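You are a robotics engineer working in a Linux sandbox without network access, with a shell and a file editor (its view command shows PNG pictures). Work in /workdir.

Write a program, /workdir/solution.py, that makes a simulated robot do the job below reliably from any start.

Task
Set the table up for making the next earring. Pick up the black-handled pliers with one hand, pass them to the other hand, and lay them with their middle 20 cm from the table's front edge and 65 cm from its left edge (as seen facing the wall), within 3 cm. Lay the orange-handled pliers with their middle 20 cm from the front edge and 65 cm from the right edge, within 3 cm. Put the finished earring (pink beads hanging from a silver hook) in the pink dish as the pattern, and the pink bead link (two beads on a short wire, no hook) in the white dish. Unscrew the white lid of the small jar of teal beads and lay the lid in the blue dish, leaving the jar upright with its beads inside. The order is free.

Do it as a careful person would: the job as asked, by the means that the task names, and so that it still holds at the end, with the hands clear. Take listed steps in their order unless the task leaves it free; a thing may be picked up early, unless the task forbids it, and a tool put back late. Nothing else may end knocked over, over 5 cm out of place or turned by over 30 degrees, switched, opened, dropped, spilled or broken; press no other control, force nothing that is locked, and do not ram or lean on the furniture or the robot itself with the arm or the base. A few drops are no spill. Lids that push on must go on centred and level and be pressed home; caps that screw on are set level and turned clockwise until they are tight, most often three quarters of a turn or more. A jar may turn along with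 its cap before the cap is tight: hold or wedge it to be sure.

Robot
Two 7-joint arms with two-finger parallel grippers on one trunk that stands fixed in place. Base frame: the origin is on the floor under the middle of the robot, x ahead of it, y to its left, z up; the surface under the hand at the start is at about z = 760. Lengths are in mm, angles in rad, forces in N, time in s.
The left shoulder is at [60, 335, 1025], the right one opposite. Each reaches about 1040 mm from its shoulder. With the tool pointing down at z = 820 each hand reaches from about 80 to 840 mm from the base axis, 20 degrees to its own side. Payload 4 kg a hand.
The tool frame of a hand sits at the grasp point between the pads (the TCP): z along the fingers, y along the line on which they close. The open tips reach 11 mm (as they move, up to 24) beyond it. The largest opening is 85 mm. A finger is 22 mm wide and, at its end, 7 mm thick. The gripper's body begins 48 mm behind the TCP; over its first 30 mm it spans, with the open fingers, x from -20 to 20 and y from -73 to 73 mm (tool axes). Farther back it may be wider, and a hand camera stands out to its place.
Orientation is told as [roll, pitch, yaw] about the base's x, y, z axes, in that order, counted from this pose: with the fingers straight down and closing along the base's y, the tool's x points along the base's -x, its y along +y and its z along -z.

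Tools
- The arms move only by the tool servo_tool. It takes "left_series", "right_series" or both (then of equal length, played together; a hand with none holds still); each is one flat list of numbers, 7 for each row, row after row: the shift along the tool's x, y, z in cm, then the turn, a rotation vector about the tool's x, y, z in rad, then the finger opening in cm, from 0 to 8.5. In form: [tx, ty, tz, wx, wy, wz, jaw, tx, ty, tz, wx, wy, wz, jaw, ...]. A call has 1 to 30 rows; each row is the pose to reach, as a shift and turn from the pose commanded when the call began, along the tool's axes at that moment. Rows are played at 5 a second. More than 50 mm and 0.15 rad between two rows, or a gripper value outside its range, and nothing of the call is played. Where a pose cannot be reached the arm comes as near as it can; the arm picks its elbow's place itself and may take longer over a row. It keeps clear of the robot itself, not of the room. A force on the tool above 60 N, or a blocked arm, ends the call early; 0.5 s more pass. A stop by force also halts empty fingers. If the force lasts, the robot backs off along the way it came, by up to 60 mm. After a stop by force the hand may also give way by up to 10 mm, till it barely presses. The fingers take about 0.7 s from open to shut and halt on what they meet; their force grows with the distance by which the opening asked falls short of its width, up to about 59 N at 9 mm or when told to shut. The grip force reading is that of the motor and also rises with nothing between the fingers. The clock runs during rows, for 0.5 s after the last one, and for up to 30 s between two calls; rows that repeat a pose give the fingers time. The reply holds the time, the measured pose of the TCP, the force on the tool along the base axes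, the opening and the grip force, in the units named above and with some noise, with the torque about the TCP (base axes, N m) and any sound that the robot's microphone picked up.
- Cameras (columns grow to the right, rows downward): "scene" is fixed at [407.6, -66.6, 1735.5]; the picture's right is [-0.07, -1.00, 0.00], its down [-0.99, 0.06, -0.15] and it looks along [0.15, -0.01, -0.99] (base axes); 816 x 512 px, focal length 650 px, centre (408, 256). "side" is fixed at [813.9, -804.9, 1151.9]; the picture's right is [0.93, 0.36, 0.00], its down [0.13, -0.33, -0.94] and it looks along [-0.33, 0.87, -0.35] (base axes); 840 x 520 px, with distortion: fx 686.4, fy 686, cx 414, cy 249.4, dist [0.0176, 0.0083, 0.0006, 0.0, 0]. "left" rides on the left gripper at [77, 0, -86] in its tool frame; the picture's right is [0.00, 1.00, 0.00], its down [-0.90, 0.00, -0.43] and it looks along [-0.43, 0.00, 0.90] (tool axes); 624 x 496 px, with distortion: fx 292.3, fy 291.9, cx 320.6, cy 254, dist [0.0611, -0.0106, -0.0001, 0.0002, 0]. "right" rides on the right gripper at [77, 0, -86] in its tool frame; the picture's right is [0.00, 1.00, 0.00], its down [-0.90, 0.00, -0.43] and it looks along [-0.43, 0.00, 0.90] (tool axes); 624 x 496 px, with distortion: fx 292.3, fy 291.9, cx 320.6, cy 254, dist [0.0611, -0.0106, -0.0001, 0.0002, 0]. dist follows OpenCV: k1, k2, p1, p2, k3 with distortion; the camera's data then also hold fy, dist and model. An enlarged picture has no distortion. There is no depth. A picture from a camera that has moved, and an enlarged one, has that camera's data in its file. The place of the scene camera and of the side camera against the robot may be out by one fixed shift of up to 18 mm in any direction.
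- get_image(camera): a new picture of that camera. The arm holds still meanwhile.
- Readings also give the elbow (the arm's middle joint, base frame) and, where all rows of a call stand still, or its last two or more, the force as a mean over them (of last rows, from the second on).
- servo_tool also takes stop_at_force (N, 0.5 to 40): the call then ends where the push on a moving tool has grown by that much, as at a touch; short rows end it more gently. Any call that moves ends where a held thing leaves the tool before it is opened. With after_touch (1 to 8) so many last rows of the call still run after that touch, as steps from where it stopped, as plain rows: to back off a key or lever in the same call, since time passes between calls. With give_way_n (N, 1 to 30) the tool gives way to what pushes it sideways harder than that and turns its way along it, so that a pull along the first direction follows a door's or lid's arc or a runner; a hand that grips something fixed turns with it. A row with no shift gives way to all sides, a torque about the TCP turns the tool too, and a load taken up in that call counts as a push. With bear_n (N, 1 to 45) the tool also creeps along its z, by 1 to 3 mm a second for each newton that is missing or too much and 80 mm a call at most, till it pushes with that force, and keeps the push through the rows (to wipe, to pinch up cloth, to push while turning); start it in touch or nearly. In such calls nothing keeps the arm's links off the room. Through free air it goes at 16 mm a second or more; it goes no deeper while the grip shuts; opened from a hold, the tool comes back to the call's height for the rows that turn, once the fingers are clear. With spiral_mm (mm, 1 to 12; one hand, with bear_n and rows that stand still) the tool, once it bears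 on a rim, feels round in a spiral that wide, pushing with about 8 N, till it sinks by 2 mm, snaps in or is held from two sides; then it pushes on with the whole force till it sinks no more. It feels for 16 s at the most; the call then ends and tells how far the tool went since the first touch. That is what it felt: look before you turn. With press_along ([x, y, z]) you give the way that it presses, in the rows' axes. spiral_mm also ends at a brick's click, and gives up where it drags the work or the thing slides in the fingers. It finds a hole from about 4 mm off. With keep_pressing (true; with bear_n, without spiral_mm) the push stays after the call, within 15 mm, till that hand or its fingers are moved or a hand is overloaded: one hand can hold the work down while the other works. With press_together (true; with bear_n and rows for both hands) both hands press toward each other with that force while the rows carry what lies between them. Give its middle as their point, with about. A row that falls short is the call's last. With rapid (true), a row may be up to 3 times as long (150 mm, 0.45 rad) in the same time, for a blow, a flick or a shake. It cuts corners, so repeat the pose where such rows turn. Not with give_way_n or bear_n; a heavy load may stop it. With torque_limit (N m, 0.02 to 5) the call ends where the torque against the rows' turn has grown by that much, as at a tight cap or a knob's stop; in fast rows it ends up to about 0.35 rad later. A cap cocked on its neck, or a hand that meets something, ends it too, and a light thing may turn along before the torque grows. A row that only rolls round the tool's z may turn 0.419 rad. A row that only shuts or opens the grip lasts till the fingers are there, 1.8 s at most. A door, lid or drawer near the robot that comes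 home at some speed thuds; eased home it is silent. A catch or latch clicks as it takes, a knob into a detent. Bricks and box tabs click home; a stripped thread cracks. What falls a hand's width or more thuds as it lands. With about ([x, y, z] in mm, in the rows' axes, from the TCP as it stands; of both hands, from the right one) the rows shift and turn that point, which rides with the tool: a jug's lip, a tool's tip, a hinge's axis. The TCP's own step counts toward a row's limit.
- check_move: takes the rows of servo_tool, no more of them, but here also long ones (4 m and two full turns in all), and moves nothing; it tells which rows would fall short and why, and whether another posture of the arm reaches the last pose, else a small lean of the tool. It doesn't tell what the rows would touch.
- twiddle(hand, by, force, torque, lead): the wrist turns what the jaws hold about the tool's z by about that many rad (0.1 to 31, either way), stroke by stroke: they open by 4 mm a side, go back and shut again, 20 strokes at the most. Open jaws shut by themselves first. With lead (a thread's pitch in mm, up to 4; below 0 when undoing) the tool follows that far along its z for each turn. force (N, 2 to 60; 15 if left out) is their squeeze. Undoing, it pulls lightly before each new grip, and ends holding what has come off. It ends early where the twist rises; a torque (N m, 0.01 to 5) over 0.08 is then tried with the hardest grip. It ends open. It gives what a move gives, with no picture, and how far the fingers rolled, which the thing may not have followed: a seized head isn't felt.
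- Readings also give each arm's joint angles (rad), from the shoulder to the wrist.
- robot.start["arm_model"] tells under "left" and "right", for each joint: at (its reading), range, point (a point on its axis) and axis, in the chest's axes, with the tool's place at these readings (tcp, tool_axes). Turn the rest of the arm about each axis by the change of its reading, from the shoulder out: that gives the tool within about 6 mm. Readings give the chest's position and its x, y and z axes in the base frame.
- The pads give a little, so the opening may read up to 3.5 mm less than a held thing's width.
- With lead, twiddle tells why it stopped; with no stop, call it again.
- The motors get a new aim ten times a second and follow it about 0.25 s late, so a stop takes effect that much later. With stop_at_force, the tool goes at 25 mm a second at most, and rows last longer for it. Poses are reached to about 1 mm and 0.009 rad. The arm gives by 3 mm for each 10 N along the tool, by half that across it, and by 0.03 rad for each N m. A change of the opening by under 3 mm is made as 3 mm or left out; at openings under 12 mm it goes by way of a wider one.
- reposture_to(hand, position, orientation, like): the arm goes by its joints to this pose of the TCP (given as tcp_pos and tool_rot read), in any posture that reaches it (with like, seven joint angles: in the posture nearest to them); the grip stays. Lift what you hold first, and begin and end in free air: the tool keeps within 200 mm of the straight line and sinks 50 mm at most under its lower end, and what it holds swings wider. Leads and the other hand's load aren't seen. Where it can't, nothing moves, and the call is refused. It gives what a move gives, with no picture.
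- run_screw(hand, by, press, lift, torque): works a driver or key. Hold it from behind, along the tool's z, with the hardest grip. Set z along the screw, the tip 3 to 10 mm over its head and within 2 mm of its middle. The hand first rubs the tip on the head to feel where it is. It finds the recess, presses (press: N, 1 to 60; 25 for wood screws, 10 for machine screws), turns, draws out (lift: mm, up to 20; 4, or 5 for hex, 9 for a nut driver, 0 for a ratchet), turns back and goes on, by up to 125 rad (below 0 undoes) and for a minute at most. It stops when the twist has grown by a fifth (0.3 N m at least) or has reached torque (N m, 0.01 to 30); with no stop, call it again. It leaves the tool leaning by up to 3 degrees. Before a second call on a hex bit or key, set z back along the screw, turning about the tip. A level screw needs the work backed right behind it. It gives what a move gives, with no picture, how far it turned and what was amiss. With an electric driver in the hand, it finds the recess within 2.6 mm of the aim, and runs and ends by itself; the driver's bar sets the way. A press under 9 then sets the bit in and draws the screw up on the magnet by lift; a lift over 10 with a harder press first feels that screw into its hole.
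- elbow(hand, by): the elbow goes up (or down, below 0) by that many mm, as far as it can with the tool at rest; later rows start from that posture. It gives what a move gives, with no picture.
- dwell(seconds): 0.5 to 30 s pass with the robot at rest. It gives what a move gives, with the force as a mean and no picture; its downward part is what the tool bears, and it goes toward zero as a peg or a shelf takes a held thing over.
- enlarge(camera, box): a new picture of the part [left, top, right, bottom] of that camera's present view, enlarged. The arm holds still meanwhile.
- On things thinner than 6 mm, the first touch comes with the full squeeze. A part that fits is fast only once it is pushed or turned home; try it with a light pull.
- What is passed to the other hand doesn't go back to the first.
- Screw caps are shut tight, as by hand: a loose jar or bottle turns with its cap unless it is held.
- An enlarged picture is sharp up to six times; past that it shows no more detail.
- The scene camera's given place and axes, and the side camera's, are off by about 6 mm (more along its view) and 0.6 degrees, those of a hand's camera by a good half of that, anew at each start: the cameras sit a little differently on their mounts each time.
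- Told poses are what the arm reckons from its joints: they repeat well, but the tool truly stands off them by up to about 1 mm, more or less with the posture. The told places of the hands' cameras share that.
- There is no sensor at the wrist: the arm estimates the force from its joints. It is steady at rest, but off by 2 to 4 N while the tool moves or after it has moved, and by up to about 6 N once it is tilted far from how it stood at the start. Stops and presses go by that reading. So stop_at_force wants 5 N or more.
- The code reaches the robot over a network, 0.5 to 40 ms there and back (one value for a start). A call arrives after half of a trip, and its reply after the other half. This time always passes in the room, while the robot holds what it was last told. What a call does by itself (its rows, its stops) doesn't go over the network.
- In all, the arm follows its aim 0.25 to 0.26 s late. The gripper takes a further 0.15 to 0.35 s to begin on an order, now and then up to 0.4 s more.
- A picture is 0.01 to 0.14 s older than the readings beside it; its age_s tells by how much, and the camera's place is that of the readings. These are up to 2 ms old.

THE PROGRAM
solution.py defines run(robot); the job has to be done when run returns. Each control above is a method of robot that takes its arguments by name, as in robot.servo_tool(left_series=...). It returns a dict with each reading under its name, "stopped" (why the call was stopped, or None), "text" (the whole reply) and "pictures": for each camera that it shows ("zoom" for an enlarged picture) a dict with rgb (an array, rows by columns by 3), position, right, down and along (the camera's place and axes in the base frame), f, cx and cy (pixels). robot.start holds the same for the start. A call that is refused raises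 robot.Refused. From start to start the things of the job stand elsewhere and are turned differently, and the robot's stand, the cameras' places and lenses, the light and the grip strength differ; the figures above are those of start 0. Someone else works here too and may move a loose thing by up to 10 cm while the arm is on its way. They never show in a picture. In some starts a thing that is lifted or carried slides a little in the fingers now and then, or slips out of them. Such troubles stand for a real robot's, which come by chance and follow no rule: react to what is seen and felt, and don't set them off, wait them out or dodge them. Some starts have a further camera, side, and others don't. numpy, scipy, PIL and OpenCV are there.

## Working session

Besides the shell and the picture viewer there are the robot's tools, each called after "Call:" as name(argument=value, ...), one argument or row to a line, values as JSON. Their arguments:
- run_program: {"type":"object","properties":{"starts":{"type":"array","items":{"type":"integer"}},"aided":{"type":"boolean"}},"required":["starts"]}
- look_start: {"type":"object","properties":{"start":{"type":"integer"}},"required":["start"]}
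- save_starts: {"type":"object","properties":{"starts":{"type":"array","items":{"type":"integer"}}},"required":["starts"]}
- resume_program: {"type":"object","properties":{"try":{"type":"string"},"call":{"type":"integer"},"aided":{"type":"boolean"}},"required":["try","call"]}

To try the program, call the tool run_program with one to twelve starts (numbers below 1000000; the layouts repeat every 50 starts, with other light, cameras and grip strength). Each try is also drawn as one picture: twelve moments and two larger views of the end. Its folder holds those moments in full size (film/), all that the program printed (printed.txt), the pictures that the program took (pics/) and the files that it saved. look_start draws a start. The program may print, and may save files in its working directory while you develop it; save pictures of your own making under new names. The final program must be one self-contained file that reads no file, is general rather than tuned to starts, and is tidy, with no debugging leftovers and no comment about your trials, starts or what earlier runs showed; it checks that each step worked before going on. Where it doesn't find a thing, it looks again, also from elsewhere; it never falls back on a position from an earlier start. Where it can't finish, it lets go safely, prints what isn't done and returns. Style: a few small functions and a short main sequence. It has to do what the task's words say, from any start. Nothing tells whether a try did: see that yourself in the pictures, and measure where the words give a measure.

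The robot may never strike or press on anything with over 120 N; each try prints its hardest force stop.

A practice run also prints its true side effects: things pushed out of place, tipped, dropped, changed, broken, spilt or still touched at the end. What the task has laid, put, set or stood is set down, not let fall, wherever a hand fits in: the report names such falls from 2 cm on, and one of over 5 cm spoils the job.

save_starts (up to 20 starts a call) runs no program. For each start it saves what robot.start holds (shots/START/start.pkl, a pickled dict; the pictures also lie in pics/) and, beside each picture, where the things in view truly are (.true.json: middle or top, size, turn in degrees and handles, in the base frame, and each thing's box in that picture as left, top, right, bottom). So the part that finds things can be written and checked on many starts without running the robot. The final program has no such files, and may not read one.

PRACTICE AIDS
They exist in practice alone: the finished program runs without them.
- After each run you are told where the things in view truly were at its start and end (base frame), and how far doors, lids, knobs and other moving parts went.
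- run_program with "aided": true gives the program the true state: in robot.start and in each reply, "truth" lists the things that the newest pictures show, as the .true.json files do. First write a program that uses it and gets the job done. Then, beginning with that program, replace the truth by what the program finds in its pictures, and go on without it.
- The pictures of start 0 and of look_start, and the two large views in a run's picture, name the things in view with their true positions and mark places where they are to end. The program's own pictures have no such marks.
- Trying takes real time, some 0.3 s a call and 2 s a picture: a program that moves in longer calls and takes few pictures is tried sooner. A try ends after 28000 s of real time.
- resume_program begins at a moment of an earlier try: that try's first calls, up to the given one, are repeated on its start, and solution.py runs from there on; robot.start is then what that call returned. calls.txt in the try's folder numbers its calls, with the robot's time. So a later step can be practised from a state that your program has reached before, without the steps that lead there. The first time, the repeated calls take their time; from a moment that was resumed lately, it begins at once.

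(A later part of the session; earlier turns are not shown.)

```bash
cd /workdir && sed -n 1,420p solution.py
```

```text
"""Sets the table up for the next earring. Lengths in mm, angles in rad, base frame."""
import itertools
from collections import Counter, namedtuple

import cv2
import numpy as np
from scipy import ndimage
from scipy.optimize import least_squares, minimize
from scipy.spatial.transform import Rotation

TABLE = 760.0
UP = np.array([0.0, 0.0, 1.0])
UPPER_ARM, FOREARM, WRIST_TO_TCP, TRUNK_CLEARANCE = 420.8, 314.3, 309.5, 150.0
JOINT_LIMITS = np.array([3.05, 2.2, 3.05, 2.53, 3.05, 2.04, 3.05])
FINGERS_DOWN = np.diag([1.0, -1.0, -1.0])
OPEN = 85.0
PAD_CORNER = 4.0
# The wall cabinet overhangs the table from this far behind the front edge, at this height.
CABINET_FRONT, CABINET_BOTTOM = 638.0, 215.0


ONLY = []  #DEV
KEPT = [0]  #DEV
np.set_printoptions(suppress=True, precision=2, linewidth=200)  #DEV
def log(*a):  #DEV
    print(*a, file=open('log.txt', 'a'))  #DEV
def keep(p):  #DEV
    import pickle  #DEV
    KEPT[0] += 1; log('pic', KEPT[0])  #DEV
    q = dict(p, rgb=cv2.imencode('.png', p['rgb'])[1])  #DEV
    if 'free' in q: q['free'] = cv2.imencode('.png', q['free'])[1]  #DEV
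    pickle.dump(q, open('p%03d.pkl' % KEPT[0], 'wb'))  #DEV


class Trouble(Exception):
    """A step went wrong in a way that a fresh look and another try may mend."""


# ---------------------------------------------------------------- geometry

def unit(angle):
    return np.array([np.cos(angle), np.sin(angle)])


def bearing(v):
    return np.arctan2(v[1], v[0])


def wrap(angle):
    return (angle + np.pi) % (2 * np.pi) - np.pi


def placed(points, xy, yaw):
    """Points of a thing's own plane, with the thing at `xy` and turned by `yaw`."""
    return xy + np.asarray(points, float) @ np.array([unit(yaw), unit(yaw + np.pi / 2)])


def along(corners, count):
    """Evenly spaced points on a polyline."""
    corners = np.asarray(corners, float)
    run = np.r_[0, np.cumsum(np.linalg.norm(np.diff(corners, axis=0), axis=1))]
    return np.stack([np.interp(np.linspace(0, run[-1], count), run, c) for c in corners.T], 1)


def above(xy, height):
    """The points at this height over the table."""
    xy = np.asarray(xy, float)[..., :2]
    return np.concatenate([xy, np.broadcast_to(TABLE + height, xy.shape[:-1])[..., None]], -1)


def attitude(heading, tilt, roll=0.0):
    """Tool axes with the camera's side facing `heading` and the fingers leaning that way by `tilt`."""
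    return Rotation.from_euler("ZYX", [heading, -tilt, roll]).as_matrix() @ FINGERS_DOWN


def angles_of(axes):
    return Rotation.from_matrix(axes @ FINGERS_DOWN).as_euler("ZYX") * [1, -1, 1]


def alike(pose, other):
    return np.linalg.norm(pose[0] - other[0]) < 30 and np.abs(pose[1] - other[1]).max() < 0.3


def tip_reach(opening):
    """How far the fingertips stand beyond the TCP."""
    return np.sqrt(57.15 ** 2 - (opening / 2 - 5.6) ** 2) - 32.85


def hand_boxes(opening):
    """The hand as boxes (x, y, z ranges) in the tool frame, from the fingertips back."""
    tip, half = tip_reach(opening), opening / 2
    finger = [[(-11, 11), (half, half + 7), (tip - 38, tip)],
              [(-8, 8), (half + 7, half + 14), (tip - 38, tip - 6)],
              [(-14, 14), (half + 2, half + 31), (tip - 58, tip - 38)],
              [(-19.5, 19.5), (half, half + 13), (tip - 60, tip - 41)],
              [(-19.5, 19.5), (0, half + 8), (-84, tip - 60)],
              [(-10, 10), (half + 8, 62 + half / 4), (-95, tip - 56)]]
    mirrored = [[x, (-y[1], -y[0]), z] for x, y, z in finger]
    body = [[(-32, 32), (-42, 42), (-103, -63)], [(-54, 38), (-38, 38), (-230, -85)],
            [(38, 99), (-15, 15), (-125, -84)], [(38, 81), (-47, 47), (-166, -140)]]
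    return np.array(finger + mirrored + body, float)


def box_points(boxes, count):
    return np.array([list(itertools.product(*np.linspace(b[:, 0], b[:, 1], count, axis=1))) for b in boxes])


# ---------------------------------------------------------------- arms

WRIST = [(-48, 48), (-48, 48), (-360, -230)]
BULK = box_points(np.r_[hand_boxes(OPEN)[-4:], [WRIST]], 3).reshape(-1, 3)


class Arm:
    def __init__(self, robot, name, readings):
        self.robot, self.name, self.readings = robot, name, readings
        self.side = 1 if name == "left" else -1
        self.shoulder = np.array([60.0, 335.0 * self.side, 1025.0])
        self.signs = np.array([-self.side, 1, self.side, 1, self.side, 1, self.side])
        self.jaw = OPEN
        self.mount = np.zeros(4)
        self.load = None
        self.barred = []
        self.cabinet = np.inf

    def read(self, what):
        return np.array(self.readings[f"{self.name}_{what}"])

    @property
    def position(self):
        return self.read("tcp_pos")

    @property
    def axes(self):
        return Rotation.from_euler("xyz", self.read("tool_rot")).as_matrix() @ np.diag([-1.0, 1.0, -1.0])

    @property
    def pose(self):
        return self.position, self.axes

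    def outward(self, point):
        return bearing(point[:2] - self.shoulder[:2])

    def ducked(self, position, axes):
        """The pose, drawn back as far as it takes to keep the hand clear of the wall cabinet."""
        x, _, z = (position + BULK @ axes.T).T
        over = np.max(x - self.cabinet - 2 * np.maximum(TABLE + CABINET_BOTTOM - z, 0), initial=0)
        return position - [over, 0, 0], axes

    def raised(self, position, axes):
        return self.ducked(above(position, max(position[2] - TABLE, 200)), axes)

    def posture(self, position, axes):
        """Joint angles for this pose with the elbow up and far from the limits, and the room left."""
        wrist = position - WRIST_TO_TCP * axes[:, 2]
        span = np.linalg.norm(wrist - self.shoulder)
        barred = any(alike((position, axes), pose) for pose in self.barred)
        if barred or wrist[0] < TRUNK_CLEARANCE or not 330 < span < UPPER_ARM + FOREARM - 8:
            return None, -1.0
        line = (wrist - self.shoulder) / span
        out = np.cross(UP, line) / np.hypot(*line[:2])
        foot = (span ** 2 + UPPER_ARM ** 2 - FOREARM ** 2) / (2 * span)
        options = []
        for swivel in (0.3, 0.7, -0.1):
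            off = np.cos(swivel) * np.cross(line, out) + np.sin(swivel) * self.side * out
            elbow = foot * line + np.sqrt(UPPER_ARM ** 2 - foot ** 2) * off
            upper, fore, hinge = elbow / UPPER_ARM, (span * line - elbow) / FOREARM, np.cross(off, line)
            frames = [np.stack([np.cross(hinge, z), hinge, z], 1) for z in (upper, fore)]
            first, last = Rotation.from_matrix([frames[0], frames[1].T @ axes * [-1, -1, 1]]).as_euler("ZYZ")
            for hand in (last, wrap(last * [1, -1, 1] + [np.pi, 0, np.pi])):
                options.append(np.r_[first, np.arccos(upper @ fore), hand])
        room = [min(np.min(JOINT_LIMITS - np.abs(q)), 0.6) - 0.01 * k for k, q in enumerate(options)]
        return options[int(np.argmax(room))] * self.signs, max(room)

    def pose_at(self, joints):
        joints = joints * self.signs
        upper = Rotation.from_euler("ZYZ", joints[:3])
        fore = upper * Rotation.from_euler("Y", joints[3])
        hand = fore * Rotation.from_euler("ZYZ", joints[4:])
        reach = upper.apply(UPPER_ARM * UP) + fore.apply(FOREARM * UP) + hand.apply(WRIST_TO_TCP * UP)
        return self.shoulder + reach, hand.as_matrix() * [-1, -1, 1]

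    def rows(self, poses):
        """servo_tool's rows for (position, axes, opening) triples."""
        here, axes = self.position, self.axes
        rows, turn = [], np.zeros(3)
        for p, a, jaw in poses:
            short = Rotation.from_matrix(axes.T @ a).as_rotvec()
            long = short * (1 - 2 * np.pi / max(np.linalg.norm(short), 1e-9))
            turn = min(short, long, key=lambda v: np.linalg.norm(v - turn))
            rows += [*(axes.T @ (p - here) / 10), *turn, jaw / 10]
        return {f"{self.name}_series": [float(v) for v in rows]}

    def line(self, position, axes, step, winding=0, start=None):
        """Poses on the straight way to this one, at most `step` apart."""
        origin, first = (start or self.pose)[0], angles_of((start or self.pose)[1])
        turn = wrap(angles_of(axes) - first)
        turn[0] -= 2 * np.pi * winding * np.sign(turn[0])
        count = int(max(np.linalg.norm(position - origin) / step, np.linalg.norm(turn) / 0.13)) + 1
        for count in (count, 2 * count, 4 * count):
            poses = [(*self.ducked(origin + t * (position - origin), attitude(*(first + t * turn))), self.jaw)
                     for t in np.arange(1, count + 1) / count]
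            if np.linalg.norm(np.diff([origin] + [pose[0] for pose in poses], axis=0), axis=1).max() < 46:
                break
        return poses

    def sweep(self, position, axes):
        """Poses on the way that the joints would take, high over the table; it unwinds a twisted wrist."""
        high = self.raised(position, axes)
        here, there = self.read("joint angles"), self.posture(*high)[0]
        if there is None:
            return self.line(position, axes, 40.0)
        poses, error = [self.pose], self.position - self.pose_at(here)[0]
        for t in np.linspace(0, 1, 300):
            p, a = self.pose_at(here + t * (there - here))
            p, a = self.ducked(np.maximum(p + (1 - t) * error, [-np.inf, -np.inf, TABLE + 170]), a)
            if t == 1 or np.linalg.norm(p - poses[-1][0]) > 30 or np.linalg.norm(a - poses[-1][1]) > 0.14:
                poses.append((p, a, self.jaw))
        return poses[1:] + self.line(position, axes, 40.0, start=high)

    def play(self, poses, **options):
        """Moves through the poses; tells whether a touch that was asked for ended the move."""
        for k in range(0, len(poses), 22):
            reply = self.robot.servo_tool(**self.rows(poses[k:k + 22]), **options)
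            self.readings.update(reply)
            log('  %6.1f' % reply['clock'], self.name, self.position.round(1), (self.position - poses[k:k + 22][-1][0]).round(1), np.degrees(angles_of(self.axes)).round(), 'F', self.read('ft_force'), 'T', self.read('torque'), 'jaw', self.read('opening'), self.read('grip_force'), self.read('joint angles')[4:], reply['stopped'] or '', reply.get('sound', ''))  #DEV
            if reply["stopped"] and "as much as was asked" in reply["stopped"]:
                return True
            if reply["stopped"]:
                raise Trouble(reply["stopped"])
        return False

    def move(self, position, axes=None, step=30.0, **options):
        poses = self.line(position, self.axes if axes is None else axes, step)
        touched = self.play(poses + poses[-1:], **options)
        if not touched and np.linalg.norm(self.position - poses[-1][0]) > 8:
            raise Trouble("the hand fell short")
        return touched

    def grip(self, opening):
        self.jaw = opening
        self.play([(self.position, self.axes, opening)] * 3)

    def holds(self, width):
        return self.read("grip_force") > 8 and max(width - 5, 5) < self.read("opening") < width + min(width / 2, 6)

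    def in_reach(self, poses):
        text = self.robot.check_move(**self.rows(poses))["text"]
        if "fall short" in text: log('check', self.name, text)  #DEV
        return "fall short" not in text

    def follow(self, poses, sequel):
        """Takes this way if it is open; tells whether the hand got to its end and can go on from there."""
        if not self.in_reach(poses[::-1][::len(poses) // 20 + 1][::-1] + sequel):
            return False
        self.play(poses + poses[-1:])
        return alike(self.pose, poses[-1]) and (not sequel or self.in_reach(sequel))

    def travel(self, position, axes, then=()):
        """Goes through free air to a pose from which the poses `then` can follow."""
        sequel = [(p, a, self.jaw) for p, a in then]
        middle = (np.array([520.0, 50.0 + 220 * self.side, 990.0]), attitude(0.0, 0.2))
        for attempt in range(3):
            if attempt:
                log('detour', attempt)  #DEV
                self.play(self.line(*self.raised(*self.pose), 40.0))
                if attempt == 2:
                    self.play(self.sweep(*middle))
                if self.follow(self.sweep(position, axes), sequel):
                    return
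            if any(self.follow(self.line(position, axes, 40.0, winding), sequel) for winding in (0, 1)):
                return
        self.barred.append((position, axes))
        raise Trouble("a pose is out of reach")

    def lower(self, position, slow_from=6.0, end=-6.0):
        """Goes down till it touches or is at `end`; gives the height reached. Heights count from `position`."""
        if self.position[2] > position[2] + 45:
            self.play(self.line(position + 40 * UP, self.axes, 30.0))
        quick = self.line(position + slow_from * UP, self.axes, 4.5)
        slow = [(position + height * UP, self.axes, self.jaw) for height in np.arange(slow_from - 1.3, end, -1.3)]
        self.play(quick + slow, stop_at_force=6)
        return self.position[2] - position[2]

    def rise(self, by):
        poses = self.line(self.position + by * UP, self.axes, 30.0)
        self.play(poses + poses[-1:])

    def solids(self):
        boxes = hand_boxes(self.read("opening")) + [-1.0, 1.0]
        return list(self.position + box_points(boxes, 4) @ self.axes.T)


# ---------------------------------------------------------------- pictures

def project(picture, points):
    """Pixel (column, row) of base-frame points."""
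    rays = points - picture["position"]
    flat = np.stack([rays @ picture["right"], rays @ picture["down"]], -1)
    flat /= np.maximum(rays @ picture["along"], 1.0)[..., None]
    k1, k2 = picture.get("dist", (0, 0))[:2]
    r2 = np.minimum((flat ** 2).sum(-1, keepdims=True), 3.0)
    focal = [picture["f"], picture.get("fy", picture["f"])]
    return flat * (1 + k1 * r2 + k2 * r2 ** 2) * focal + [picture["cx"] - 0.5, picture["cy"] - 0.5]


def remount(picture, mount):
    """The picture with its camera shifted along its own axes and rolled by `mount`."""
    axes = np.stack([picture["right"], picture["down"], picture["along"]], 1)
    right, down, _ = (axes @ Rotation.from_euler("z", mount[3]).as_matrix()).T
    return dict(picture, position=picture["position"] + axes @ mount[:3], right=right, down=down)


def uncovered(picture, solids):
    """Mask of the pixels that these convex solids, given as sets of points, leave free."""
    free = np.ones(picture["rgb"].shape[:2], np.uint8)
    for points in solids:
        if np.all((points - picture["position"]) @ picture["along"] > 1):
            cv2.fillConvexPoly(free, cv2.convexHull(project(picture, points).astype(np.int32)), 0)
    return free


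def pad_outline(opening, side):
    """The rounded end of a pad's inner face, in the tool frame."""
    arc = np.linspace(0, np.pi, 40)
    x = PAD_CORNER * np.cos(arc) + np.sign(np.cos(arc)) * (11 - PAD_CORNER)
    z = tip_reach(opening) - PAD_CORNER * (1 - np.sin(arc))
    return np.stack([x, np.full(40, side * opening / 2), z], 1)


def pad_pixels(picture, side):
    """Pixels of the dark pad face in an enlarged picture of a fingertip."""
    grey = cv2.GaussianBlur(picture["rgb"].mean(2), (0, 0), 1.2)
    dark, light = np.percentile(grey, [4, 75])
    labels, _ = ndimage.label(ndimage.binary_opening(grey < dark + 0.22 * (light - dark), iterations=3))
    sizes = np.bincount(labels.ravel())[1:]
    return np.argwhere(labels == 1 + np.argmax(sizes))[:, ::-1]


def fit_mount(pictures, position, axes, opening):
    """The camera's correction that puts both fingertips where they are seen."""
    def extremes(pixels, side):
        return np.array([pixels[:, 1].min(), (side * pixels[:, 0]).min()])

    seen = {side: extremes(pad_pixels(p, side), side) - 0.5 for side, p in pictures.items()}

    def errors(mount):
        return np.concatenate([
            extremes(project(remount(p, mount), position + pad_outline(opening, side) @ axes.T), side) - seen[side]
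            for side, p in pictures.items()])

    return least_squares(errors, np.zeros(4), x_scale=[1, 1, 1, 0.01]).x


class View:
    """A square of one level over the table as seen from above: rows run along x, columns along y.

    `tone` holds the logarithm of each colour against that of the bare table."""

    def __init__(self, picture, centre, radius, cell, height):
        steps = np.arange(-radius, radius + cell / 2, cell)
        self.cell, self.corner = cell, np.asarray(centre[:2]) - radius
        self.xy = centre[:2] + np.stack(np.meshgrid(steps, steps, indexing="ij"), -1)
        pixels = project(picture, above(self.xy, height)).astype(np.float32)
        free = picture.get("free", np.ones(picture["rgb"].shape[:2], np.uint8))
        self.valid = cv2.remap(free, pixels, None, cv2.INTER_NEAREST) > 0
        shrink = picture["f"] * cell / (picture["position"][2] - TABLE)
        rgb = cv2.GaussianBlur(picture["rgb"].astype(np.float32), (0, 0), max(0.4 * shrink, 0.5))
        self.tone = np.log(cv2.remap(rgb, pixels, None, cv2.INTER_LINEAR, borderMode=cv2.BORDER_REPLICATE) + 8)
        self.tone -= table_tone(picture["rgb"][free > 0])
        self.tone[~self.valid] = 0

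    def mix(self, red, green, blue):
        return self.tone @ np.float32([red, green, blue])

    def sample(self, image, xy):
        index = np.moveaxis((xy - self.corner) / self.cell, -1, 0)
        return ndimage.map_coordinates(image, index, order=1, mode="nearest")

    def near(self, xy, radius):
        return np.linalg.norm(self.xy - xy[:2], axis=-1) < radius


def table_tone(pixels):
    """The table is the commonest of the brighter colours."""
    tones = np.log(pixels.reshape(-1, 3)[::7].astype(np.float32) + 8)
    grey = tones.mean(1)
    return np.median(tones[grey > np.percentile(grey, 40)], 0)


# ---------------------------------------------------------------- recognising things

DEBUG = False  #DEV
Seen = namedtuple("Seen", "xy yaw score")
Pliers = namedtuple("Pliers", "handle nose middles colour")

# Pliers lie with the pivot at the origin and the nose along x; `handle` is the left one's centre line,
# and `middles` are the middle of the whole tool and that of the half that carries the pivot.
PLIERS = {
    "black pliers": Pliers(
        along([(-25, 20), (-34.5, 30), (-43.5, 36.5), (-53.5, 41.2), (-63.5, 44), (-74.5, 45.4), (-83, 45.2)], 16),
        30, np.array([(-30, 0), (-33, -21)]), (-0.33, -0.33, -0.33, 0.6)),
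    "orange pliers": Pliers(
        along([(-17, 11.8), (-27, 13.4), (-37, 17.5), (-47, 22), (-57, 25.8), (-67, 28), (-77, 28.8), (-83, 28.4)], 16),
        37, np.array([(-25, 0), (-25.5, -12)]), (1.0, -0.4, -0.6, 0.4))}
# The earring's hook from its hinge, which is 8 mm from the middle of the two beads.
HOOK = along([(3.5, 0), (8, 0), (10.5, 3), (13.8, 4.5), (16.6, 3.2), (17.4, -0.4), (16, -7.4), (17.5, -14.5)], 30)
BEADS = {"earring": "pink dish", "link": "white dish"}
DISHES = ("pink dish", "white dish", "blue dish")
DISH_RADIUS, DISH_HEIGHT, DISH_FLOOR = 39.5, 23.0, 3.0
LID_RADIUS, LID_HEIGHT, JAR_HEIGHT = 22.3, 12.0, 61.0


def blur(image, sigma):
    return cv2.GaussianBlur(np.asarray(image, np.float32), (0, 0), sigma)


def grain(picture):
    """The size of a pixel on the table."""
    return float(np.clip((picture["position"][2] - TABLE) / picture["f"], 0.6, 1.5))
```

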